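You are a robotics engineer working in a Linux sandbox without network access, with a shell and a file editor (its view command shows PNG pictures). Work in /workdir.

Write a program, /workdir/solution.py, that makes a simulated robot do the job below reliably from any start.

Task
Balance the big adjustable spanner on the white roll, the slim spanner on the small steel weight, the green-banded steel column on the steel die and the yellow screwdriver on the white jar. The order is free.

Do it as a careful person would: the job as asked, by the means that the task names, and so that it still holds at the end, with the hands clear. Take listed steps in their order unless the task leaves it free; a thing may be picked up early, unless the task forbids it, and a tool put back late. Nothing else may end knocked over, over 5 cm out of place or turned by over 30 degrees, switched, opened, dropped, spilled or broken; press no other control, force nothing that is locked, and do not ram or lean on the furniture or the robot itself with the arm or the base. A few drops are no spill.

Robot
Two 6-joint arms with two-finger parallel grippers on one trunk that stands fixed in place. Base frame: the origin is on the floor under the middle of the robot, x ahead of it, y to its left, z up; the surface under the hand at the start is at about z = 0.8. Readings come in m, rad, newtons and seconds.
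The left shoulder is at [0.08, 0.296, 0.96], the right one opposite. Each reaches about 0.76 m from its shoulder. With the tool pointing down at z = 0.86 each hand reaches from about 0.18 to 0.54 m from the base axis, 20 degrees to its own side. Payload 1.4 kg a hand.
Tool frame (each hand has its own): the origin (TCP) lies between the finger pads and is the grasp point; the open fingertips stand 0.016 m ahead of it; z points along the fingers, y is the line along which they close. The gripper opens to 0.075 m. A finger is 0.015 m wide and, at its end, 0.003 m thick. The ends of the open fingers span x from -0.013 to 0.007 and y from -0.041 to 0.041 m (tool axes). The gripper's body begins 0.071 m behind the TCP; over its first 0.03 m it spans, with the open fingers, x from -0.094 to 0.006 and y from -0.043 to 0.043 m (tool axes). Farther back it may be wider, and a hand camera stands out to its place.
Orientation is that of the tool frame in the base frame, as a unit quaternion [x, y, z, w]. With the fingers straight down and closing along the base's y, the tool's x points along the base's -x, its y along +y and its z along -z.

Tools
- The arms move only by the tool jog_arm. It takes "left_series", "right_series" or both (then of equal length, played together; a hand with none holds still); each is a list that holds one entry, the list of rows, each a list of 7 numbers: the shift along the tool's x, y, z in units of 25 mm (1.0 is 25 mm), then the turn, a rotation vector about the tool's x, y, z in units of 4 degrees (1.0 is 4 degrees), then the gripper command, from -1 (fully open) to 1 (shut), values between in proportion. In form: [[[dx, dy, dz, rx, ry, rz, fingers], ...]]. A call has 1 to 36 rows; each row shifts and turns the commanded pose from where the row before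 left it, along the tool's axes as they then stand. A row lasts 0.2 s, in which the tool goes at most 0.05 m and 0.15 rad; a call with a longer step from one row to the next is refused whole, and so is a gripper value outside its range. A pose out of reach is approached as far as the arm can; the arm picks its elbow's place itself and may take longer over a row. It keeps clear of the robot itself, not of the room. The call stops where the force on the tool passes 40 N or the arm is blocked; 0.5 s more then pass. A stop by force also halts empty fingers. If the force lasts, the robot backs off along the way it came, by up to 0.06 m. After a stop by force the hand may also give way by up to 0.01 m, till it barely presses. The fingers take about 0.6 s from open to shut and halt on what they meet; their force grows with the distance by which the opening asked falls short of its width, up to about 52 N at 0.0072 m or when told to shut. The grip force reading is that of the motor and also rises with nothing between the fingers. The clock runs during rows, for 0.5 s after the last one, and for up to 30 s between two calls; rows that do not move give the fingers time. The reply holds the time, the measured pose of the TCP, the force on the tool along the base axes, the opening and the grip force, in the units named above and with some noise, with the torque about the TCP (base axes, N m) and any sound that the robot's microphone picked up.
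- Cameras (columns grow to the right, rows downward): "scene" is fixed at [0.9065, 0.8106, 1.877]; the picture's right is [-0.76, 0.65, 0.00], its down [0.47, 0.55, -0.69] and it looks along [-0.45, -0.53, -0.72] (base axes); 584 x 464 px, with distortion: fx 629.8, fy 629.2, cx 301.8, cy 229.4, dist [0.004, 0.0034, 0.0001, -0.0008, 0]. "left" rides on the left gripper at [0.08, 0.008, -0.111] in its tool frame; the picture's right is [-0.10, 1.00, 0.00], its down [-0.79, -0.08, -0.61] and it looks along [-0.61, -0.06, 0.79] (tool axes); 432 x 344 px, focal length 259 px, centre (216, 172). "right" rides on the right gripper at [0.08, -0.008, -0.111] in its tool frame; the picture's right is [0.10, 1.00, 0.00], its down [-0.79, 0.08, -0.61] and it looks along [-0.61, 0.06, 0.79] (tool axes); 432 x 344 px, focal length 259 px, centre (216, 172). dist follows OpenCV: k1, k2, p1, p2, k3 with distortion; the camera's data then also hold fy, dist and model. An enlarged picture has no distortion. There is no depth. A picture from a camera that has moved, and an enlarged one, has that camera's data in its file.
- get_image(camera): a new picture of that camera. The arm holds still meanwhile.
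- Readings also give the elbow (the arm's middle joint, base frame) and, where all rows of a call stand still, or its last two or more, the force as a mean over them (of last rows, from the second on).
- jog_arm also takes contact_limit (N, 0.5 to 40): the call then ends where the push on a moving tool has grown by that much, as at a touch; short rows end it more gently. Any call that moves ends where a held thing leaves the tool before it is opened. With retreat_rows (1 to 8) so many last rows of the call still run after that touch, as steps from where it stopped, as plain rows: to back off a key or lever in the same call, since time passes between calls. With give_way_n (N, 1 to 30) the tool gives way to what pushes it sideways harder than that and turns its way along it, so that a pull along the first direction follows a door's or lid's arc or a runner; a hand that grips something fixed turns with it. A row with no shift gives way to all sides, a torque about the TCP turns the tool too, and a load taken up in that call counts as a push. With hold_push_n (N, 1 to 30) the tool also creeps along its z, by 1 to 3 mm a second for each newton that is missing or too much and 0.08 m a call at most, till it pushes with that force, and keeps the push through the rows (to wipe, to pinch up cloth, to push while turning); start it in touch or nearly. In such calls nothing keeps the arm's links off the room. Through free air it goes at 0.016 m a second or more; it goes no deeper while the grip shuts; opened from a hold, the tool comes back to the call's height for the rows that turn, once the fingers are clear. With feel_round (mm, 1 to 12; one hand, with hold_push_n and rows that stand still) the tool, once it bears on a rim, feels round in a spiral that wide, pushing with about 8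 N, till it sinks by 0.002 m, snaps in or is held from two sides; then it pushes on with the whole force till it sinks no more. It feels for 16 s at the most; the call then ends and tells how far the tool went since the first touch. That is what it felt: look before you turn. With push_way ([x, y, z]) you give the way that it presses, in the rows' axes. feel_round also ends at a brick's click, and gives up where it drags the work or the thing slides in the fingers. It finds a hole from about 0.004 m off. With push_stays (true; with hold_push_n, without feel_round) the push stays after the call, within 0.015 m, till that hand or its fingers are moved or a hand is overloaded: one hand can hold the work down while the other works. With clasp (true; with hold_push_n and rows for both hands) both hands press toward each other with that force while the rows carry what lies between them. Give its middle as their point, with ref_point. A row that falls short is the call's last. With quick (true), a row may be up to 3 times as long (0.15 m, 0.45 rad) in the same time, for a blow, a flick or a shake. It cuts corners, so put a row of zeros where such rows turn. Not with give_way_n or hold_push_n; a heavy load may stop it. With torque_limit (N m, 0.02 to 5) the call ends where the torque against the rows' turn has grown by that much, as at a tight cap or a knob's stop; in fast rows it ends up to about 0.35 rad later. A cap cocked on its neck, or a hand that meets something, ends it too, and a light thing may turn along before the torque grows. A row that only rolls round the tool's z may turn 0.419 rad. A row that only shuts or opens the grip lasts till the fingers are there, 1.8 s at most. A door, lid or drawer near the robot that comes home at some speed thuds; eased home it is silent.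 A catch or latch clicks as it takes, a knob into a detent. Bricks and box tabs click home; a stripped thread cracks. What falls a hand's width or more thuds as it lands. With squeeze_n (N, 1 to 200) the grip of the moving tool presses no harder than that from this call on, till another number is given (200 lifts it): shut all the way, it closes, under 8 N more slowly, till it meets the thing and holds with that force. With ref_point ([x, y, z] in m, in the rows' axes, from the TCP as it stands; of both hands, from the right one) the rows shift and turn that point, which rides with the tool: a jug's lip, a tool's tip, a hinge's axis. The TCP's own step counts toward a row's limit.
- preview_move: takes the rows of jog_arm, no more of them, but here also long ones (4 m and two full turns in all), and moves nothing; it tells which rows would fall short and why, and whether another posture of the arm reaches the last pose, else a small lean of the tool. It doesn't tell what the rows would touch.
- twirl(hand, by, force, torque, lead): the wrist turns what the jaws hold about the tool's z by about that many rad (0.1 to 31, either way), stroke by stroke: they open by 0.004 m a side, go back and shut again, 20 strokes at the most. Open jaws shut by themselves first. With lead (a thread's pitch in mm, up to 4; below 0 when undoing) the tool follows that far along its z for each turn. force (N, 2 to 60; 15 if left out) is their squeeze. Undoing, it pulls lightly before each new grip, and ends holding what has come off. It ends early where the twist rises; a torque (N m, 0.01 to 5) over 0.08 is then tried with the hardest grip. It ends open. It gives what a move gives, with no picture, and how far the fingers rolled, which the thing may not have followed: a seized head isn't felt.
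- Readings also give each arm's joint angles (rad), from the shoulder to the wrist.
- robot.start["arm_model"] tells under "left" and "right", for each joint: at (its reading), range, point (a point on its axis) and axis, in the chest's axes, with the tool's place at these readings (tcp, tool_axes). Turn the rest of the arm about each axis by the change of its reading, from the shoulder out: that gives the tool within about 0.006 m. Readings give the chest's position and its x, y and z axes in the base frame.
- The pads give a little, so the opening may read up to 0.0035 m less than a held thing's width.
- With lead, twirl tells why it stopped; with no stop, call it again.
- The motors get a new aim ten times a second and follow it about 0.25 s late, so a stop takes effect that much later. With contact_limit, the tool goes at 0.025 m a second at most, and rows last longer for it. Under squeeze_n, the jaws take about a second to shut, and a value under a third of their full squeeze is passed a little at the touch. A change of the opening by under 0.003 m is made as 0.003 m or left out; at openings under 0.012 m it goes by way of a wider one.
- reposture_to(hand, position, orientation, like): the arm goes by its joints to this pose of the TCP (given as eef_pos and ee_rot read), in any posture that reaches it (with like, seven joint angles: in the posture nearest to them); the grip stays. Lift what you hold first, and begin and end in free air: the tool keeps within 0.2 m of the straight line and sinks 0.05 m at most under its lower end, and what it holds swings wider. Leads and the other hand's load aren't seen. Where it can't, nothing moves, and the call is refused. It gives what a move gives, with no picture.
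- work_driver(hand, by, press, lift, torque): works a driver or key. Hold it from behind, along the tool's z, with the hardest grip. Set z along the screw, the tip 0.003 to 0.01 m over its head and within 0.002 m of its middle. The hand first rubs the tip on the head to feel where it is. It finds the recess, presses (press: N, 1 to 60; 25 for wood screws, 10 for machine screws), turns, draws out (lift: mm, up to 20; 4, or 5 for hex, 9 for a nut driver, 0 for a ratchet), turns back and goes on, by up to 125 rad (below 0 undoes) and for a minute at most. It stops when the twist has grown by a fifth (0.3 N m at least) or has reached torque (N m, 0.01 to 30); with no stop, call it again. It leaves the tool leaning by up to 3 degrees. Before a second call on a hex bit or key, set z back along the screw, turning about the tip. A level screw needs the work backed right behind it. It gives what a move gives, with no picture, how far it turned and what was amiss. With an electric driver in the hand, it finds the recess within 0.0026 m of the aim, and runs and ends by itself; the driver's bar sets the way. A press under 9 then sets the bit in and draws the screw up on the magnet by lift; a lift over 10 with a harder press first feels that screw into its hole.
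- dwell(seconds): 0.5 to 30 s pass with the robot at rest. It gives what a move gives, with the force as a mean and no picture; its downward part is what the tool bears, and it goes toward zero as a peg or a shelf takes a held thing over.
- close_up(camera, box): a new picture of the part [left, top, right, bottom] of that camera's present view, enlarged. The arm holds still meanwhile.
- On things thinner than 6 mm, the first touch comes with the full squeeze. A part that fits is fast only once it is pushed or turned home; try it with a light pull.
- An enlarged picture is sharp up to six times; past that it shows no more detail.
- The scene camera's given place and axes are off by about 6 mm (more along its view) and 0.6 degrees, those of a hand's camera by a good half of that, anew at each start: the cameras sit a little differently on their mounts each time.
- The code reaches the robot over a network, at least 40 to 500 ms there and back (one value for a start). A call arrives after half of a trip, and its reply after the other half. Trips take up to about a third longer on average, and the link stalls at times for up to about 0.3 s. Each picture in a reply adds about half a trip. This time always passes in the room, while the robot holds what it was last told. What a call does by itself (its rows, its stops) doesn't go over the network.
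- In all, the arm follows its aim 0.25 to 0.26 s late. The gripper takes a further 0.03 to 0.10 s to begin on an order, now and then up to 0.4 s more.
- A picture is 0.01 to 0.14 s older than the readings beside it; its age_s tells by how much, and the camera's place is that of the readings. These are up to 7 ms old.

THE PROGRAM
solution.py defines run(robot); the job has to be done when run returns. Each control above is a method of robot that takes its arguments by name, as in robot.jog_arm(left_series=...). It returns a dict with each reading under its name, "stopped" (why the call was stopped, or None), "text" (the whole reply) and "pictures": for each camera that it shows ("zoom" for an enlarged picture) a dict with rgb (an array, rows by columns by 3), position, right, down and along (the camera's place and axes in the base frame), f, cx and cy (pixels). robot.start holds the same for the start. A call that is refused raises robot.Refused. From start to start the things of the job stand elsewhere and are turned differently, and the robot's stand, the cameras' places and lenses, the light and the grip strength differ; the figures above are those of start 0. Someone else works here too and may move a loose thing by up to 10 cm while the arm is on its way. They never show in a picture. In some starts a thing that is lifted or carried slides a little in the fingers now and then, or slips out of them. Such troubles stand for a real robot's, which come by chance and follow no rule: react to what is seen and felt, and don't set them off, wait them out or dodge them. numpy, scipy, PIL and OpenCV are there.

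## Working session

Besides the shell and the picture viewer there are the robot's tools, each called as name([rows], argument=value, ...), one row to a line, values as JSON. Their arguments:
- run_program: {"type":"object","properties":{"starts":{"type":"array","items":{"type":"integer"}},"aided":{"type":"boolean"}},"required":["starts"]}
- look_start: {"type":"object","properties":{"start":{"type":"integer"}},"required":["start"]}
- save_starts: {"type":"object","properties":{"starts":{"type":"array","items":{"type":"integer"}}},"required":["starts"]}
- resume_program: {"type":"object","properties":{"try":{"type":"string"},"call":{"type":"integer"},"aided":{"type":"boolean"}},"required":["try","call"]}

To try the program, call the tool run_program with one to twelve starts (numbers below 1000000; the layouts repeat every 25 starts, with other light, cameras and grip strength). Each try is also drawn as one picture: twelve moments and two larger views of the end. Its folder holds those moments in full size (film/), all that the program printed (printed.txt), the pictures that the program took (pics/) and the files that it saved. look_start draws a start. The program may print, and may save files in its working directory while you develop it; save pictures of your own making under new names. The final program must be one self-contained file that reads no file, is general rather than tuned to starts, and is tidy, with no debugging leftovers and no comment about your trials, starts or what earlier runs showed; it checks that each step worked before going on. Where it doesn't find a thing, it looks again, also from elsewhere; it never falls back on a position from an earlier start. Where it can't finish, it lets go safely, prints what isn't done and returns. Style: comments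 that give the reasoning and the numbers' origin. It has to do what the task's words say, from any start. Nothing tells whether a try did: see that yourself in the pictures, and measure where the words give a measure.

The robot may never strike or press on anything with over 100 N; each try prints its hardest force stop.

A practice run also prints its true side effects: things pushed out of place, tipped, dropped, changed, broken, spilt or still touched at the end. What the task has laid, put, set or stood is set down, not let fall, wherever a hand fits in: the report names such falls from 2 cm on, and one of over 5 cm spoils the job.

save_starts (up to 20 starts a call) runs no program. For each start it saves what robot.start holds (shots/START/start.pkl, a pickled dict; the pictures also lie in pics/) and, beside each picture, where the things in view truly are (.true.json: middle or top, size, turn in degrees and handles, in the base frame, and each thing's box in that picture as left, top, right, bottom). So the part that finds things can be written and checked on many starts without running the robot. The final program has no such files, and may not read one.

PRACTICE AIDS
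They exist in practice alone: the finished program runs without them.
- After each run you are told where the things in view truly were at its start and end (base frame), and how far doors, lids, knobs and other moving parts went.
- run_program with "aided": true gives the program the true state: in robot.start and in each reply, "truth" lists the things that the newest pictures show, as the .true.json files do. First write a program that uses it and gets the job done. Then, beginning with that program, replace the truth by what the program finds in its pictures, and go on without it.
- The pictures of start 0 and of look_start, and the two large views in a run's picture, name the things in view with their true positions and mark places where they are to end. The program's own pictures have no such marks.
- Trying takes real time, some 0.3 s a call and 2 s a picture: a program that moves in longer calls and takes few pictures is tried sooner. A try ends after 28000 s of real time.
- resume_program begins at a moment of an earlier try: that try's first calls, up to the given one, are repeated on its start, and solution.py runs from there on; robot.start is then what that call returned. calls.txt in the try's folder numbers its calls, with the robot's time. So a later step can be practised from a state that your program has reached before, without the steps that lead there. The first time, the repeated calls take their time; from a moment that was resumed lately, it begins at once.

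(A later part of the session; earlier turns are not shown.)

```bash
cd /workdir; cat runs/011_start10/log.txt
```

```text
[10] PICK adjustable spanner right f0 l  5 t  0 0.2
[12] v4 grasp [-12.  -11.2 111.5  -1.4  -0.6   2.8] w38.1 adj 0.36
[14] v5 grasp [ 1.5 -3.  69.  -1.  -0.1  0.2] w38.1 adj 0.41
[17] v7 grasp [-0.6 -0.4 30.2 -0.9  0.3 -0.2] w38.1 adj 0.32
[24]   lower n=7 touch=False err [-0.6 -0.5  0.3] lag [1.8 0.2 4.1]
[26] v9 grasp [ 0.8  1.1  9.3 -0.5  0.1 -0.2] w38.1 adj 0.34
[30]   lower n=4 touch=False err [-0.6 -0.4 -0.9] lag [1.7 0.3 2.9]
[32] v11 grasp [-0.3  0.3 -0.7 -0.3  0.3 -0.3] w38.1 adj 0.38
[35] v13 grasp [ 4.3 -0.3  0.7 -0.7  1.7 -0.9] inhand [-4.2  0.2 -0.8  0.7 -1.7  0.9] w24.6 adj 0.66
[38] v15 grasp [ 4.2 -0.3  1.1 -0.3  2.2 -0.8] inhand [-4.1  0.3 -1.2  0.3 -2.2  0.8] w24.6 adj 0.62
[39] STOPPED stopped in row 5 (right hand): the held thing left the tool; the commanded pose is now the measured one
[39] Traceback (most recent call last):
  File "solution.py", line 1308, in run
    try: Job(Spy(robot)).run()
         ~~~~~~~~~~~~~~~~~~~^^
  File "solution.py", line 1236, in run
    self.place(move)
    ~~~~~~~~~~^^^^^^
  File "solution.py", line 1205, in place
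    self.go(arm, self.planner.above(arm.hand, laid(0), .05))
    ~~~~~~~^^^^^^^^^^^^^^^^^^^^^^^^^^^^^^^^^^^^^^^^^^^^^^^^^
  File "solution.py", line 1141, in go
    arm.travel(self.planner.route(arm.hand, arm.q, q, arm.load), .1 if arm.load else .18)
    ~~~~~~~~~~^^^^^^^^^^^^^^^^^^^^^^^^^^^^^^^^^^^^^^^^^^^^^^^^^^^^^^^^^^^^^^^^^^^^^^^^^^^
  File "solution.py", line 1057, in travel
    self.play([corners[k] @ twist((t - k) * steps[k]) for k, t in zip(index, where)])
    ~~~~~~~~~^^^^^^^^^^^^^^^^^^^^^^^^^^^^^^^^^^^^^^^^^^^^^^^^^^^^^^^^^^^^^^^^^^^^^^^^
  File "solution.py", line 1043, in play
    raise Trouble('the %s arm stopped: %s' % (self.hand, reply['stopped']))
<run_path>.Trouble: the right arm stopped: stopped in row 5 (right hand): the held thing left the tool; the commanded pose is now the measured one
```

```bash
cd /workdir; ls; ls dev dev/src runs; wc -l dev/src/*.py; cat dev/mk.sh
```

```text
dev
pics
runs
shots
solution.py
start0
viz
dev:
dbg.py
exp1.py
exp2.py
exp3.py
exp4.py
exp5.py
hook.py
kin0.py
lib0.py
load.py
mk.sh
plot.py
rect.py
refine.py
reg.pkl
reg2.pkl
sheet.py
src
t1.py
t10.py
t2.py
t3.py
t4.py
t5.py
t6.py
t7.py
t8.py
t9.py
tab.py
tab2.py
vis0.py

dev/src:
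10_base.py
20_shapes.py
30_vision.py
35_world.py
37_seek.py
40_plan.py
50_arm.py
60_job.py

runs:
002_start1
004_start3
005_start28
005_start3
006_start11
006_start17
006_start4
006_start6
007_start10
007_start19
007_start3
008_start19
008_start3
009_start3
010_start25
010_start26
010_start27
010_start29
010_start30
010_start32
010_start33
010_start38
010_start39
010_start41
011_start10
  113 dev/src/10_base.py
  208 dev/src/20_shapes.py
  139 dev/src/30_vision.py
  218 dev/src/35_world.py
   81 dev/src/37_seek.py
  242 dev/src/40_plan.py
  129 dev/src/50_arm.py
  112 dev/src/60_job.py
 1242 total
cd /workdir; cat dev/src/*.py dev/dbg.py dev/hook.py $1 > solution.py
```

```bash
cd /workdir; cat dev/src/10_base.py dev/src/20_shapes.py
```

```text
"""Balance four tools on four supports.

The eight things are found by fitting their outlines to the edges in the pictures.  The same fits
tell how far each arm truly is from its readings, so a tool is grasped, and then lowered on to its
support, by what the hand's own camera sees.  Each tool is looked at again once the hand is clear.
"""
import itertools
import math

import cv2
import numpy as np
from scipy.spatial.transform import Rotation

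MM = 1e-3
DEG = math.pi / 180
BENCH = 0.8                      # height of the bench top, from the task

# ---------------------------------------------------------------------------------------------
# Geometry.  A pose is a 4 x 4 matrix.

X, Y, Z = np.eye(3)
inv = np.linalg.inv
norm = np.linalg.norm


def rot(vector):
    return cv2.Rodrigues(np.asarray(vector, float))[0]


def rotvec(R):
    return Rotation.from_matrix(R).as_rotvec()


def pose(R, p=(0, 0, 0)):
    T = np.eye(4)
    T[:3, :3], T[:3, 3] = R, p
    return T


def shift(p):
    return pose(np.eye(3), p)


def twist(v):
    return pose(rot(v[3:]), v[:3])


def at(T, points):
    return np.asarray(points) @ T[:3, :3].T + T[:3, 3]


def unit(v):
    return v / np.maximum(norm(v, axis=-1, keepdims=True), 1e-12)


def heading(T):
    return math.atan2(T[1, 0], T[0, 0])


def sigmas(mm, degrees):
    return np.r_[np.broadcast_to(mm, 3) * MM, np.broadcast_to(degrees, 3) * DEG]


# ---------------------------------------------------------------------------------------------
# The arms' kinematics, in closed form.  Lengths and joint ranges are those of the robot's
# "arm_model"; the third of its seven joints never moves and is left out.

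SIDE = {'left': 1, 'right': -1}
SHOULDER = {hand: np.array([0.06, 0.3 * side, 0.96]) for hand, side in SIDE.items()}
UPPER, FORE, BEND = 0.264, math.hypot(0.245, 0.06), math.atan2(0.06, 0.245)
OFFSET, WRIST = 0.02, 0.074
TOOL = np.array([0.044, 0, 0.1663])          # from the wrist to the TCP, in tool axes
DOWN = np.diag([-1., 1, -1])                 # the tool's axes with the fingers straight down
# The elbow is straight at 0.24 rad; below 0.55 the controller no longer follows exactly.
Q_LOW = np.array([-2.58, -1.53, 0.55, -1.536, 0.035, -2.059])
Q_HIGH = np.array([3.0, 2.059, 3.05, 1.536, 3.1, 2.059])


def forward(hand, q):
    side = SIDE[hand]
    swing, pitch, fore = rot(-side * q[0] * Z), q[1] + q[2] + q[3] - math.pi, q[1] + q[2] - BEND
    wrist = [OFFSET + UPPER * math.sin(q[1]) + FORE * math.sin(fore) - WRIST * math.sin(pitch), 0,
             UPPER * math.cos(q[1]) + FORE * math.cos(fore) - WRIST * math.cos(pitch)]
    R = swing @ rot(pitch * Y) @ rot(side * (q[4] - math.pi / 2) * X) @ rot(side * q[5] * Z) @ DOWN
    return pose(R, SHOULDER[hand] + swing @ wrist + R @ TOOL)


def inverse(hand, T):
    """The joint angles for a pose of the tool, or None if it is out of reach."""
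    side = SIDE[hand]
    x, y, z = T[:3, 3] - T[:3, :3] @ TOOL - SHOULDER[hand]
    swing = math.atan2(y, x)
    M = rot(-swing * Z) @ T[:3, :3] @ DOWN
    pitch = math.atan2(M[0, 2], M[2, 2])
    r, z = math.hypot(x, y) - OFFSET + WRIST * math.sin(pitch), z + WRIST * math.cos(pitch)
    cosine = (r * r + z * z - UPPER ** 2 - FORE ** 2) / (2 * UPPER * FORE)
    if abs(cosine) > 1:
        return None
    elbow = math.acos(cosine)
    lift = math.atan2(r, z) - math.atan2(FORE * math.sin(elbow), UPPER + FORE * cosine)
    return np.array([-side * swing, lift, elbow + BEND, pitch + math.pi - lift - elbow - BEND,
                     math.acos(np.clip(side * M[1, 2], -1, 1)), side * math.atan2(M[1, 0], M[1, 1])])


def slack(q):
    """How far (rad) a posture is from the nearest joint limit."""
    return -1. if q is None else min((q - Q_LOW).min(), (Q_HIGH - q).min())


def read_pose(reply, hand):
    return pose(Rotation.from_quat(reply[hand + '_ee_rot']).as_matrix(), reply[hand + '_eef_pos'])


# ---------------------------------------------------------------------------------------------
# Shapes.  Each part, given in mm, tells which edges it shows to an eye: as points, their
# directions, and weights for how surely an edge is to be seen there.

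ALONG_X = np.array([[0, 0, 1.], [1, 0, 0], [0, 1, 0]])     # lays a part's own z along the thing's x


def dotted(corners, step):
    """Points every `step` along a line through the corners, with the line's direction at each."""
    points, directions = [], []
    for a, b in zip(corners, corners[1:]):
        n = max(1, round(norm(b - a) / step))
        points.append(a + np.outer((np.arange(n) + .5) / n, b - a))
        directions.append(np.tile(unit(b - a), (n, 1)))
    return np.vstack(points), np.vstack(directions)


def circle(x, r, n, way=1):
    return [(x + r * math.cos(a), r * math.sin(a)) for a in way * np.arange(n) * 2 * math.pi / n]


class Turned:
    """A body of revolution with the profile (r, z); `rims` weighs the rims that show as creases."""

    def __init__(self, profile, rims, step, axes=np.eye(3)):
        self.profile, self.rims, self.step, self.axes = np.array(profile, float), rims, step, axes

    def edges(self, eye):
        eye = eye @ self.axes
        far, bearing = math.hypot(eye[0], eye[1]), math.atan2(eye[1], eye[0])
        slopes = np.vstack([[1, 0], np.diff(self.profile, axis=0), [-1, 0]])
        P, D, W = [], [], []
        for i, (r, z) in enumerate(self.profile):
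            n = max(16, int(2 * math.pi * r / self.step))
            a = (np.arange(n) + .5) * 2 * math.pi / n
            below, above = (dz * (far * np.cos(a) - r) > dr * (eye[2] - z) for dr, dz in slopes[i:i + 2])
            cos, sin = np.cos(a + bearing), np.sin(a + bearing)
            P.append(np.c_[r * cos, r * sin, np.full(n, z)])
            D.append(np.c_[-sin, cos, np.zeros(n)])
            # A foot's outline merges with its shadow.
            W.append(np.where(below != above, 1 if z else .6, below * self.rims.get(i, 0)))
        for (r, z), (dr, dz) in zip(self.profile, slopes[1:]):
            cos = (r + dr / max(dz, 1e-6) * (eye[2] - z)) / far
            if abs(cos) < 1 and dz > 1.4:
                for a in bearing + math.acos(cos), bearing - math.acos(cos):
                    out = np.array([math.cos(a), math.sin(a), 0])
                    points, directions = dotted([r * out + z * Z, (r + dr) * out + (z + dz) * Z], self.step)
                    P.append(points)
                    D.append(directions)
                    W.append(np.ones(len(points)))
        return np.vstack(P) @ self.axes.T, np.vstack(D) @ self.axes.T, np.concatenate(W)

    def inside(self, points):
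        x, y, z = np.moveaxis(points @ self.axes, -1, 0)
        radii = [np.interp(z + d, self.profile[:, 1], self.profile[:, 0], 0, 0) for d in (-.1, .1)]
        return np.hypot(x, y) < np.minimum(*radii) - .15

    def hulls(self):
        rings = [np.c_[circle(0, r, 16), np.full(16, z)] @ self.axes.T for r, z in self.profile]
        return [np.vstack(pair) for pair in zip(rings, rings[1:])]


class Plate:
    """An outline (material on its left), `half` thick to each side, its edges rounded by `bevel`."""

    def __init__(self, outline, half, step=2.5, bevel=0., closed=True, hole=False):
        self.corners = np.c_[outline, np.zeros(len(outline))]
        self.half, self.bevel, self.hole = half, bevel, hole
        self.P, self.D = dotted(np.vstack([self.corners, self.corners[:int(closed)]]), step)

    def edges(self, eye):
        out = np.cross(self.D, Z)
        if self.bevel:
            graze = unit(np.cross(self.D, eye - self.P))
            graze *= np.sign((graze * out).sum(1))[:, None]
            P = self.P + self.bevel * (graze - out) + (self.half - self.bevel) * np.sign(graze[:, 2:]) * Z
            return P, self.D, np.ones(len(P))
        facing = ((eye - self.P) * out).sum(1) > 0
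        near = np.sign(eye[2]) * self.half * Z
        return (np.vstack([self.P + near, self.P - near]), np.vstack([self.D, self.D]),
                np.r_[facing | (abs(eye[2]) > self.half), facing * (0 if self.hole else .4)])

    def inside(self, points):
        return np.zeros(points.shape[:-1], bool)

    def hulls(self):
        return [] if self.hole else [np.vstack([self.corners + self.half * Z, self.corners - self.half * Z])]


class Nut(Plate):
    """A hexagon round the thing's x axis at `x`, lying on a flat."""

    def __init__(self, x, radius, half):
        super().__init__(circle(0, radius, 6), half)
        self.middle, self.radius = x * X, radius

    def edges(self, eye):
        eye = (eye - self.middle) @ ALONG_X
        parts = [super().edges(eye)]
        flats = np.cross(np.roll(self.corners, -1, 0) - self.corners, Z)
        facing = ((eye - self.corners) * flats).sum(1) > 0
        for corner, a, b in zip(self.corners, facing, np.roll(facing, 1)):
            P, D = dotted([corner - self.half * Z, corner + self.half * Z], 2.5)
            parts.append((P, D, np.full(len(P), .5 * (a or b))))
        P, D, W = map(np.concatenate, zip(*parts))
        return P @ ALONG_X.T + self.middle, D @ ALONG_X.T, W

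    def inside(self, points):
        x, y, z = np.moveaxis(points - self.middle, -1, 0)
        return (np.hypot(y, z) < .85 * self.radius) & (abs(x) < self.half - .1)

    def hulls(self):
        return [hull @ ALONG_X.T + self.middle for hull in super().hulls()]


class Shape:
    """A thing's parts.  `rest` is its origin's height over the bench, `paint` a colour and its spots."""

    def __init__(self, parts, rest=0., paint=None):
        self.parts, self.rest, self.paint = parts, rest * MM, paint
        self.hulls = [hull * MM for part in parts for hull in part.hulls()]
        self.points = np.vstack(self.hulls)
        self.top, self.radius = self.points[:, 2].max(), self.points[:, 1].max()

    def edges(self, eye):
        eye = eye / MM
        P, D, W = map(np.concatenate, zip(*(part.edges(eye) for part in self.parts)))
        P, D, W = P[W > 0], D[W > 0], W[W > 0]
        rays = P[:, None] + unit(eye - P)[:, None] * np.geomspace(.4, 70, 26)[:, None]
        free = ~np.any([part.inside(rays).any(1) for part in self.parts], 0)
        return P[free] * MM, D[free], W[free]


def flanks(half_widths):
    return [(x, w) for x, w in half_widths[::-1]], [(x, -w) for x, w in half_widths]


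# The sizes were measured in enlarged pictures of the things, taken from several sides.  A tool's x
# runs along it, toward its jaws or blade; a support's origin is the middle of its foot.
BIG, SLIM, COLUMN, DRIVER = 'adjustable spanner', 'slim spanner', 'column', 'screwdriver'
ROLL, WEIGHT, DIE, JAR = 'roll', 'weight', 'die', 'jar'
SUPPORT = {BIG: ROLL, SLIM: WEIGHT, COLUMN: DIE, DRIVER: JAR}
GREEN, YELLOW, RED, WHITE = range(8, 12)     # numbered on from the eight directions of an edge
SHAPES = {
    BIG: Shape([
        Plate([(42, -11.4), (46.4, -18.7), (57.8, -23.8), (60.2, -22.8), (62.4, -16.6), (66.6, -18.1),
               (64.9, -24.8), (66.3, -28), (73.1, -29.5), (78.8, -28.4), (87.9, -23.4), (96.6, -17),
               (96.9, -14.2), (71.1, -4.6), (75, 6.1), (101, -3.4), (101.7, 1.9), (99.1, 7.5), (93.3, 15.5),
               (87.5, 19.7), (76, 23.1), (66.1, 25.1), (54.5, 23.5), (43.1, 21.5), (40, 18.7), (36.6, 9.6),
               (34.8, 2.8)], 6.9, 3),
        Plate([(55.6, 11.9), (69.8, 6.7), (63.1, -11.4), (48.9, -6.2)], 6.9, hole=True),
        Plate(sum(flanks([(-102.5, 2.6), (-99.3, 8.2), (-92, 10.6), (-39, 9.7), (4, 9.7), (19, 10.6),
                          (34, 12.5)]), []), 3.7, 3.5, bevel=3, closed=False),
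        Plate(circle(-91.5, 5.5, 10, -1), 3.7, hole=True)], rest=7.5),
    SLIM: Shape([
        Plate([(60.1, -4.5), (63.2, -9.1), (68.1, -12.5), (73.7, -13.5), (79.4, -12.4), (84.4, -9),
               (87.4, -4.6), (86.9, -2), (73.3, -5.6), (68, 0), (69.7, 7.4), (83.1, 10.7), (83.4, 12.6),
               (80.3, 15), (74.4, 16.4), (68.7, 15.6), (63.4, 12.3), (60, 7.1), (58.7, 1.2)], 2.65),
        *[Plate(flank, 1.8, 3.5, bevel=1.7, closed=False)
          for flank in flanks([(-66.5, 7), (-56, 5.9), (-33, 6.15), (10, 6.9), (45, 7.7), (61, 9.6)])],
        Plate(circle(-76.4, 10.6, 20), 4),
        Plate(circle(-76.4, 7.3, 12, -1), 4, hole=True)], rest=3.7),
    COLUMN: Shape([
        Turned([(3.9, -60), (3.9, -30.01), (4.8, -30), (4.8, 30), (3.9, 30.01), (3.9, 60)],
               {2: 1.5, 3: 1.5}, 3, ALONG_X),
        Nut(-69, 7.1, 9), Nut(69, 7.1, 9)],
        rest=6.4, paint=(GREEN, [(x, y, 0) for x in (-26, -18, 18, 26) for y in (-2, 2)])),
    DRIVER: Shape([
        Turned([(5, -107), (11, -105), (15, -100), (16.3, -92), (16.3, -80), (16.2, -60), (15.5, -45),
                (13, -30), (12.4, -22), (13.4, -12), (12.3, -6), (8.3, -3), (2.8, -2.9), (2.8, 88), (3.3, 102)],
               {12: .5}, 3.5, ALONG_X)],
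        rest=15.3, paint=(YELLOW, [(x, y, 0) for x in (-99, -16, -9) for y in (-7, 7)])),
    ROLL: Shape([
        Turned([(33.9, 0), (33.9, 40), (13, 40.01), (11, 40.02)], {0: 1, 1: 1, 2: 1, 3: .6}, 4)],
        paint=(WHITE, [(x, y, 40) for x, y in circle(0, 24, 8)])),
    WEIGHT: Shape([
        Turned([(15.1, 0), (15.1, 30.7), (6.3, 33), (6.3, 37), (12, 40.5), (10.6, 46)],
               {0: .6, 1: 1, 4: 1, 5: 1}, 2)]),
    DIE: Shape([
        Turned([(24, 0), (24, 10.2), (22.8, 11.7), (21, 12.3), (21, 46.2), (19.8, 47.9), (6.5, 48),
                (6.5, 64.5), (5.3, 66)], {0: .5, 1: 1, 2: .5, 3: .5, 4: 1, 5: .5, 6: .5, 7: 1, 8: 1}, 2.5)]),
    JAR: Shape([
        Turned([(30, 0), (30, 70.7), (31, 71), (31, 83.5), (29.6, 85)], {0: .7, 2: 1, 3: 1, 4: .5}, 4)],
        paint=(RED, [(x, y, 85) for x, y in circle(0, 24, 8)])),
}

# One finger in tool axes (mm), y counted outward from its pad: the outline that the hand's camera
# sees, from the far edge of the pad round the tip and back along the outer side.  The tip is where
# the task puts it; the rest was triangulated from pictures at several openings.
FINGER = np.array([(-41, 1.5, -26.4), (-8, 0, 11.5), (4.8, 0, 15.6), (6.4, 2.6, 14.6), (6.4, 7.6, -13),
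                   (6.2, 22.6, -48)])


def finger_edges(opening):
    P, D = dotted(FINGER, 2)
    P = P * MM + opening / 2 * Y
    return np.vstack([P, P * [1, -1, 1]]), np.vstack([D, D * [1, -1, 1]]), np.ones(2 * len(P))


def gripper_hulls(opening):
    """Convex pieces that cover the fingers and the rail on which they run, in tool axes."""
    slices = [[(x, y, z) for x in (far, 7) for y in (0, thick)]
              for far, thick, z in ((-4, 3, 16), (-29, 8, -12), (-60, 23, -50), (-60, 25, -66))]
    pieces = [np.array(a + b) * MM + opening / 2 * Y for a, b in zip(slices, slices[1:])]
    rail = np.array(list(itertools.product((-90, 8), (-65, 65), (-63, -95)))) * MM
    return pieces + [piece * [1, -1, 1] for piece in pieces] + [rail]
```

```bash
cd /workdir; cat dev/src/30_vision.py dev/src/35_world.py
```

```text
# ---------------------------------------------------------------------------------------------
# Pictures.

# Brightness and two colour differences, so that an edge between equally bright colours counts too.
OPPONENT = np.array([[.58, .58, .58], [-.6, 1.2, -.6], [.8, 0, -.8]])
CHANCE = .12                     # about what an edge response reads on the bare, mottled bench


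def ramp(x, low, high):
    return np.clip((x - low) / (high - low), 0, 1)


class View:
    """A picture of one camera, made ready for finding edges."""

    def __init__(self, camera, picture):
        self.camera, self.rgb, self.f = camera, picture['rgb'], picture['f']
        self.centre = np.array([picture['cx'], picture['cy']]) - .5      # counted from a pixel's middle
        self.K = np.array([[self.f, 0, self.centre[0]], [0, self.f, self.centre[1]], [0, 0, 1]])
        if 'dist' in picture:
            lens = self.K.copy()
            lens[1, 1] = picture['fy']
            self.rgb = cv2.undistort(self.rgb, lens, np.array(picture['dist']), None, self.K)
        self.size = np.array(self.rgb.shape[1::-1])
        axes = Rotation.from_matrix(np.c_[picture['right'], picture['down'], picture['along']])
        self.given = pose(axes.as_matrix(), picture['position'])
        # The root evens out the grain between bright and dark parts.
        image = cv2.GaussianBlur(cv2.transform(np.sqrt(self.rgb.astype('f4') + 10), OPPONENT), (0, 0), .9)
        self.gx, self.gy = cv2.Scharr(image, -1, 1, 0) / 32, cv2.Scharr(image, -1, 0, 1) / 32
        self.grain = float(np.median(norm(self.gx[::3, ::3], axis=2)))
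        self.sharp = None

    def pixels(self, C):
        """Where points given in the camera's axes show."""
        return self.centre + self.f * C[..., :2] / np.maximum(C[..., 2:], 5 * MM)

    def holds(self, uv, border=4):
        return ((uv >= border) & (uv < self.size - border)).all(-1)

    def cover(self, hulls, grow):
        """A mask of what the convex hulls (camera axes) hide, grown by some pixels."""
        mask = np.zeros(self.size[::-1], 'u1')
        for hull in hulls:
            if hull[:, 2].max() > 20 * MM:
                outline = cv2.convexHull(np.clip(self.pixels(hull), -2e4, 2e4).round().astype('i4'))
                cv2.fillConvexPoly(mask, outline, 1)
        return cv2.dilate(mask, np.ones((2 * grow + 1,) * 2, 'u1'))

    def responses(self, blur, mask):
        """Maps, from 0 to 1, of edges in eight directions and of four colours, `blur` pixels wide."""
        if self.sharp is None:
            xx, xy, yy = ((a * b).sum(2) for a, b in ((self.gx, self.gx), (self.gx, self.gy), (self.gy, self.gy)))
            self.sharp = []
            for angle in np.arange(8) * math.pi / 8:
                c, s = math.cos(angle), math.sin(angle)
                across = np.sqrt(np.maximum(c * c * xx + 2 * c * s * xy + s * s * yy, 0))
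                along = np.sqrt(np.maximum(xx + yy - across ** 2, 0))
                # Soft slopes, such as those of shadows and sheen, are taken off.
                edge = np.maximum(across - 1.5 * along - .7 * cv2.GaussianBlur(across, (0, 0), 3), 0)
                self.sharp.append(edge / (edge + 4 * self.grain + .2))
            r, g, b = cv2.split(cv2.GaussianBlur(self.rgb.astype('f4'), (0, 0), 1) + 10)
            self.sharp += [ramp(1 - np.maximum(r, b) / g, .04, .16), ramp((np.minimum(r, g) - b) / g, .22, .4),
                           ramp(1 - np.maximum(g, b) / r, .17, .3), ramp(np.minimum(g, r) / np.median(g), 1.1, 1.6)]
        widen = np.ones((2 * round(blur / 2) + 1,) * 2, 'u1')
        maps = np.array([cv2.GaussianBlur(cv2.dilate(m, widen) if k < GREEN else m, (0, 0), max(.6, .45 * blur))
                         for k, m in enumerate(self.sharp)], 'f4')
        maps[:, mask > 0] = CHANCE
        return maps

    def nearest_edges(self, uv, normals, spread):
        """For each point: how far along its normal the likeliest edge lies, and how clear that is."""
        reach = int(2.5 * spread) + 5
        tangents = normals[:, ::-1] * [1, -1]
        line = uv[:, None] + np.arange(-reach, reach + 1)[:, None] * normals[:, None]
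        gx = gy = 0
        for side in (-2, 0, 2):
            where = (line + side * tangents[:, None]).astype('f4')
            gx = gx + cv2.remap(self.gx, where, None, cv2.INTER_LINEAR) / 3
            gy = gy + cv2.remap(self.gy, where, None, cv2.INTER_LINEAR) / 3
        across, along = (abs(gx * d[:, None, :1] + gy * d[:, None, 1:]) for d in (normals, tangents))
        g = norm(across * (across ** 2 / (across ** 2 + 2 * along ** 2 + 1e-9)) ** 2, axis=2)
        a, b, c = g[:, :-2], g[:, 1:-1], g[:, 2:]
        offset = np.arange(1 - reach, reach) + np.clip(.5 * (a - c) / np.minimum(a - 2 * b + c, -1e-9), -.5, .5)
        peak = np.maximum(b - np.minimum(np.roll(b, 3, 1), np.roll(b, -3, 1)), 0) * ((b >= a) & (b > c))
        clear = peak / (peak + 4 * self.grain + .1) * np.exp(-.5 * (offset / spread) ** 2)
        best = np.arange(len(uv)), clear.argmax(1)
        return offset[best], clear[best]


class Outline:
    """The edges that a thing shows to a camera; T is the thing's pose in the camera's axes."""

    def __init__(self, view, edges, T, paint=None):
        self.view, self.paint = view, paint
        self.P, self.D, self.W = edges
        self.place(T)

    def place(self, T):
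        self.T, self.C = T, at(T, self.P)
        self.uv = self.view.pixels(self.C)
        d = self.D @ T[:3, :3].T
        d = d[:, :2] - self.C[:, :2] * d[:, 2:] / np.maximum(self.C[:, 2:], 5 * MM)
        self.normals = unit(d)[:, ::-1] * [1, -1]
        # The dots of an edge that points at the camera crowd together and count for less.
        self.weights = self.W * np.minimum(norm(d, axis=1), 1) * (self.C[:, 2] > 20 * MM)

    def keep_clear_of(self, mask):
        """Drops what is hidden or outside the picture; `shown` is the share that is left."""
        keep = self.view.holds(self.uv) & (self.weights > 0)
        keep[keep] = mask[self.uv[keep, 1].astype(int), self.uv[keep, 0].astype(int)] == 0
        self.shown = self.W[keep].sum() / self.W.sum()
        self.P, self.D, self.W = self.P[keep], self.D[keep], self.W[keep]
        self.place(self.T)
        return self

    def template(self):
        """Points (camera axes), the response map to be read at each, and weights that sum to 1."""
        C, W = self.C, self.weights / max(self.weights.sum(), 1e-9)
        maps = np.round(np.arctan2(self.normals[:, 1], self.normals[:, 0]) * 8 / math.pi).astype(int) % 8
        if self.paint:
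            colour, spots = self.paint
            C, maps = np.vstack([C, at(self.T, np.array(spots) * MM)]), np.r_[maps, [colour] * len(spots)]
            W = np.r_[.75 * W, [.25 / len(spots)] * len(spots)]
        return C, maps, W

    def match(self, spread):
        """Normal equations for the twist (camera axes) that lays the outline on the picture's edges.

        Edges are sought some `spread` mm to each side.  `quality` is the share of them that is there.
        """
        pixels = max(1., spread * MM * self.view.f / np.median(self.C[:, 2]))
        offset, clear = self.view.nearest_edges(self.uv, self.normals, pixels)
        self.quality = (clear * self.weights).sum() / max(self.weights.sum(), 1e-9)
        depth = np.maximum(self.C[:, 2:], 5 * MM)
        a = self.view.f / depth * np.c_[self.normals, -(self.normals * self.C[:, :2]).sum(1) / depth[:, 0]]
        J, w = np.c_[a, np.cross(self.C, a)], clear * self.weights / pixels ** 2
        return J.T @ (J * w[:, None]), J.T @ (w * offset)


# ---------------------------------------------------------------------------------------------
# What is known.

SEEN = .3        # share of a thing's edges that counts as seeing it; a wrong place gives up to about .2
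FINGERS = 'fingers'
# How far the readings may be off (mm, degrees).  The cameras' figures are the task's.  An arm's
# error, measured against the things on the bench, is a shift and tilt of its base plus an offset
# in each joint; what these leave over ("drift") changes slowly with the posture.
SCENE_ERROR = sigmas((6, 6, 10), .7)
ARM_ERRORS = {'base': sigmas(6, (.6, .9, .2)), 'joints': np.array([.8, 1.2, 1.2, 2, 1.5, 2.5]) * DEG,
              'drift': sigmas(1.2, .3), 'mount': sigmas((2.5, 2.5, 5), .25)}


class World:
    """One Gaussian over small corrections to the poses of the things, the arms and the cameras."""

    def __init__(self, start):
        keys = ['scene', *SHAPES, *itertools.product(SIDE, ARM_ERRORS)]
        self.slot = {key: slice(6 * k, 6 * k + 6) for k, key in enumerate(keys)}
        self.x, self.P = np.zeros(6 * len(keys)), np.eye(6 * len(keys)) * MM ** 2
        self.anchor = {}         # a thing's pose before its correction, in the room or in its holder
        self.holder = {}         # the hand that holds a thing
        self.forget('scene', SCENE_ERROR)
        self.mount, self.q, self.opening = {}, {}, {}
        for hand in SIDE:
            for kind, sigma in ARM_ERRORS.items():
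                self.forget((hand, kind), sigma)
            reading = read_pose(start, hand)
            self.mount[hand] = inv(reading) @ View(hand, start['pictures'][hand]).given
            self.q[hand], self.opening[hand] = inverse(hand, reading), start[hand + '_grip_width']

    def forget(self, key, sigma):
        s = self.slot[key]
        self.x[s] = self.P[s] = self.P[:, s] = 0
        self.P[s, s] = np.diag(sigma ** 2)

    def loosen(self, key, sigma):
        self.P[self.slot[key], self.slot[key]] += np.diag(sigma ** 2)

    def put(self, name, T, sigma, hand=None):
        """Notes that a thing is at about this pose in the room, held by this hand if one is given."""
        self.anchor[name], self.holder[name] = inv(self.tool(hand)) @ T if hand else T, hand
        self.forget(name, sigma)

    def moved(self, hand, reading):
        """Takes a new reading of an arm; its drift is half forgotten over half a radian."""
        q = inverse(hand, reading)
        if q is None:
            return
        kept, s = math.exp(-norm(q - self.q[hand]) / .7), self.slot[hand, 'drift']
        self.q[hand] = q
        self.x[s] *= kept
        self.P[s] *= kept
        self.P[:, s] *= kept
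        self.loosen((hand, 'drift'), ARM_ERRORS['drift'] * math.sqrt(1 - kept ** 2))

    def base(self, hand, x):
        return shift(SHOULDER[hand]) @ twist(x[self.slot[hand, 'base']]) @ shift(-SHOULDER[hand])

    def tool(self, hand, q=None, x=None):
        """Where the tool truly is when the joints read q."""
        q, x = self.q[hand] if q is None else q, self.x if x is None else x
        return (self.base(hand, x) @ forward(hand, q + x[self.slot[hand, 'joints']])
                @ twist(x[self.slot[hand, 'drift']]))

    def joints_for(self, hand, T):
        """What the joints must read for the tool to be truly at T; None if it is out of reach."""
        q = inverse(hand, inv(self.base(hand, self.x)) @ T @ inv(twist(self.x[self.slot[hand, 'drift']])))
        return None if q is None else q - self.x[self.slot[hand, 'joints']]

    def camera(self, view, x=None):
        x = self.x if x is None else x
        if view.camera == 'scene':
            return view.given @ twist(x[self.slot['scene']])
        return self.tool(view.camera, x=x) @ self.lens(view.camera, x)

    def lens(self, hand, x=None):
        """A hand camera's pose in its tool's axes."""
        return self.mount[hand] @ twist((self.x if x is None else x)[self.slot[hand, 'mount']])

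    def thing(self, name, x=None):
        x = self.x if x is None else x
        T = self.anchor[name] @ twist(x[self.slot[name]])
        return self.tool(self.holder[name], x=x) @ T if self.holder[name] else T

    def in_hand(self, name):
        return self.anchor[name] @ twist(self.x[self.slot[name]])

    def relative(self, view, name, x):
        if name == FINGERS:
            return inv(self.lens(view.camera, x))
        return inv(self.camera(view, x)) @ self.thing(name, x)

    def jacobian(self, view, name, x):
        """How the corrections move a thing before a camera, as twists in the camera's axes."""
        owners = {view.camera, name, self.holder.get(name)}
        back, J = inv(self.relative(view, name, x)), np.zeros((6, len(x)))
        for key, s in self.slot.items():
            if key in owners or key[0] in owners:
                for k in range(s.start, s.stop):
                    nudged = x.copy()
                    nudged[k] += 1e-6
                    d = self.relative(view, name, nudged) @ back
                    J[:, k] = d[0, 3], d[1, 3], d[2, 3], d[2, 1], d[0, 2], d[1, 0]
        return J / 1e-6

    def gripper_mask(self, view, x=None):
        if view.camera == 'scene':
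            return view.cover([], 0)
        T = inv(self.lens(view.camera, x))
        return view.cover([at(T, hull) for hull in gripper_hulls(self.opening[view.camera])], 2 + int(view.f / 250))

    def outlines(self, view, names, x):
        """The named things' outlines, less what the gripper and the things in front of them hide."""
        if names == [FINGERS]:
            outline = Outline(view, finger_edges(self.opening[view.camera]), self.relative(view, FINGERS, x))
            return {FINGERS: outline.keep_clear_of(view.cover([], 0))}
        poses = {name: self.relative(view, name, x) for name in self.anchor}

        def rank(name):          # seen from above, raised tools hide supports, and supports hide lying tools
            raised = self.thing(name, x)[2, 3] > BENCH + 30 * MM
            return (not self.holder[name], not raised, name in SUPPORT, poses[name][2, 3])

        mask, found = self.gripper_mask(view, x), {}
        for name in sorted(poses, key=rank):
            shape, T = SHAPES[name], poses[name]
            if not view.holds(view.pixels(at(T, shape.points))).any():
                continue
            if name in names:
                outline = Outline(view, shape.edges(inv(T)[:3, 3]), T, shape.paint).keep_clear_of(mask)
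                if outline.shown > .15 and outline.weights.sum() > 12:
                    found[name] = outline
            mask = mask | view.cover([at(T, hull) for hull in shape.hulls], 3)
        return found

    def guesses(self, view, names):
        """Likely corrections, found by trying thousands of them on ever sharper response maps."""
        outlines = self.outlines(view, names, self.x)
        if not outlines:
            return []
        root = np.linalg.cholesky(self.P + 1e-14 * np.eye(len(self.x)))
        parts = []
        for name, outline in outlines.items():
            C, maps, W = outline.template()
            if name != FINGERS and outline.paint:
                W = W * np.where(maps < GREEN, outline.shown ** .5, 1)
            few = (np.arange(len(C)) % (1 + len(C) // 90) == 0) | (maps >= GREEN)
            C, maps, W = C[few], maps[few], np.where(maps < GREEN, W * (1 + len(W) // 90), W)[few]
            T = self.jacobian(view, name, self.x) @ root
            dC = T[:3].T + np.cross(T[3:].T, C[:, None])
            move = view.f / C[:, None, 2:] * (dC[..., :2] - C[:, None, :2] / C[:, None, 2:] * dC[..., 2:])
            parts.append((view.pixels(C), maps, W, move * view.holds(view.pixels(C))[:, None, None]))
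        uv, maps, W, move = map(np.concatenate, zip(*parts))
        # Only the few ways in which the outlines can move by a pixel or more need trying.
        flat = move.transpose(0, 2, 1).reshape(-1, len(self.x))
        _, size, ways = np.linalg.svd(flat / math.sqrt(len(uv)), full_matrices=False)
        ways, size = ways[size > .7][:10], size[size > .7][:10]
        if not len(size):
            return [self.x]
        flat, random = (flat @ ways.T).astype('f4'), np.random.default_rng(0)
        blur = min(5., max(2., size[0] / 3))
        mask = view.cover([], 0) if names == [FINGERS] else self.gripper_mask(view)
        tries = 1.3 * random.standard_normal((int(min(8000, 200 * np.prod(1 + size / blur))), len(size)))
        for blur in blur, max(2., .7 * blur), 2., 1.2:
            responses = view.responses(blur, mask)
            responses[:, [0, -1]] = responses[:, :, [0, -1]] = CHANCE
            scores = np.zeros(len(tries))
            for k in range(0, len(tries), 1000):
                where = (tries[k:k + 1000].astype('f4') @ flat.T).reshape(-1, len(uv), 2) + (uv + .5).astype('f4')
                u, v = np.moveaxis(np.clip(where.astype('i4'), 0, view.size - 1), -1, 0)
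                scores[k:k + 1000] = responses[maps, v, u] @ W
            scores -= .004 * (tries ** 2).sum(1)
            best = []
            for z in tries[np.argsort(-scores)[:600]]:
                if len(best) < 12 and all(norm((z - other) * size) > 1.5 * blur for other in best):
                    best.append(z)
            step = np.minimum(.6 * blur / size, .6)
            tries = np.vstack([best, np.repeat(best, 150, 0) + step * random.standard_normal((150 * len(best), len(size)))])
        return [self.x + root @ (z @ ways) for z in best[:3]]

    def fit(self, view, names, x, spreads):
        """Gauss-Newton from x on the edges and the prior: the corrections, their covariance, the outlines."""
        outlines = self.outlines(view, names, x)
        J = {name: self.jacobian(view, name, x) for name in outlines}
        prior = H = inv(self.P)
        for spread in spreads:
            H, g = prior.copy(), prior @ (self.x - x)
            for name, outline in outlines.items():
                outline.place(self.relative(view, name, x))
                Hk, gk = outline.match(spread)
                H += J[name].T @ Hk @ J[name]
                g += J[name].T @ gk
            x = x + np.linalg.solve(H, g)
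        P = inv(H)
        return x, (P + P.T) / 2, outlines

    def observe(self, view, names=None, search=True):
        """Learns from a picture.  Returns the outlines of the things that it should show, with quality."""
        names = list(self.anchor) if names is None else names
        if view.camera in SIDE:
            self.moved(view.camera, view.given @ inv(self.mount[view.camera]))

        def merit(fitted):
            x, _, outlines = fitted
            surprise = (x - self.x) @ np.linalg.solve(self.P, x - self.x)
            return sum((o.quality - CHANCE) * o.shown ** .5 for o in outlines.values()) - .003 * surprise

        starts = self.guesses(view, names) if search else [self.x]
        if not starts:
            return {}
        x, _, outlines = max((self.fit(view, names, x, (1.5, 1.2, 1, .7, .5, .5, .3)) for x in starts), key=merit)
        seen = [name for name, outline in outlines.items() if outline.quality > SEEN]
        if seen:
            self.x, self.P, better = self.fit(view, seen, x, (.7, .5, .3, .3))
            outlines.update(better)
        return outlines
```

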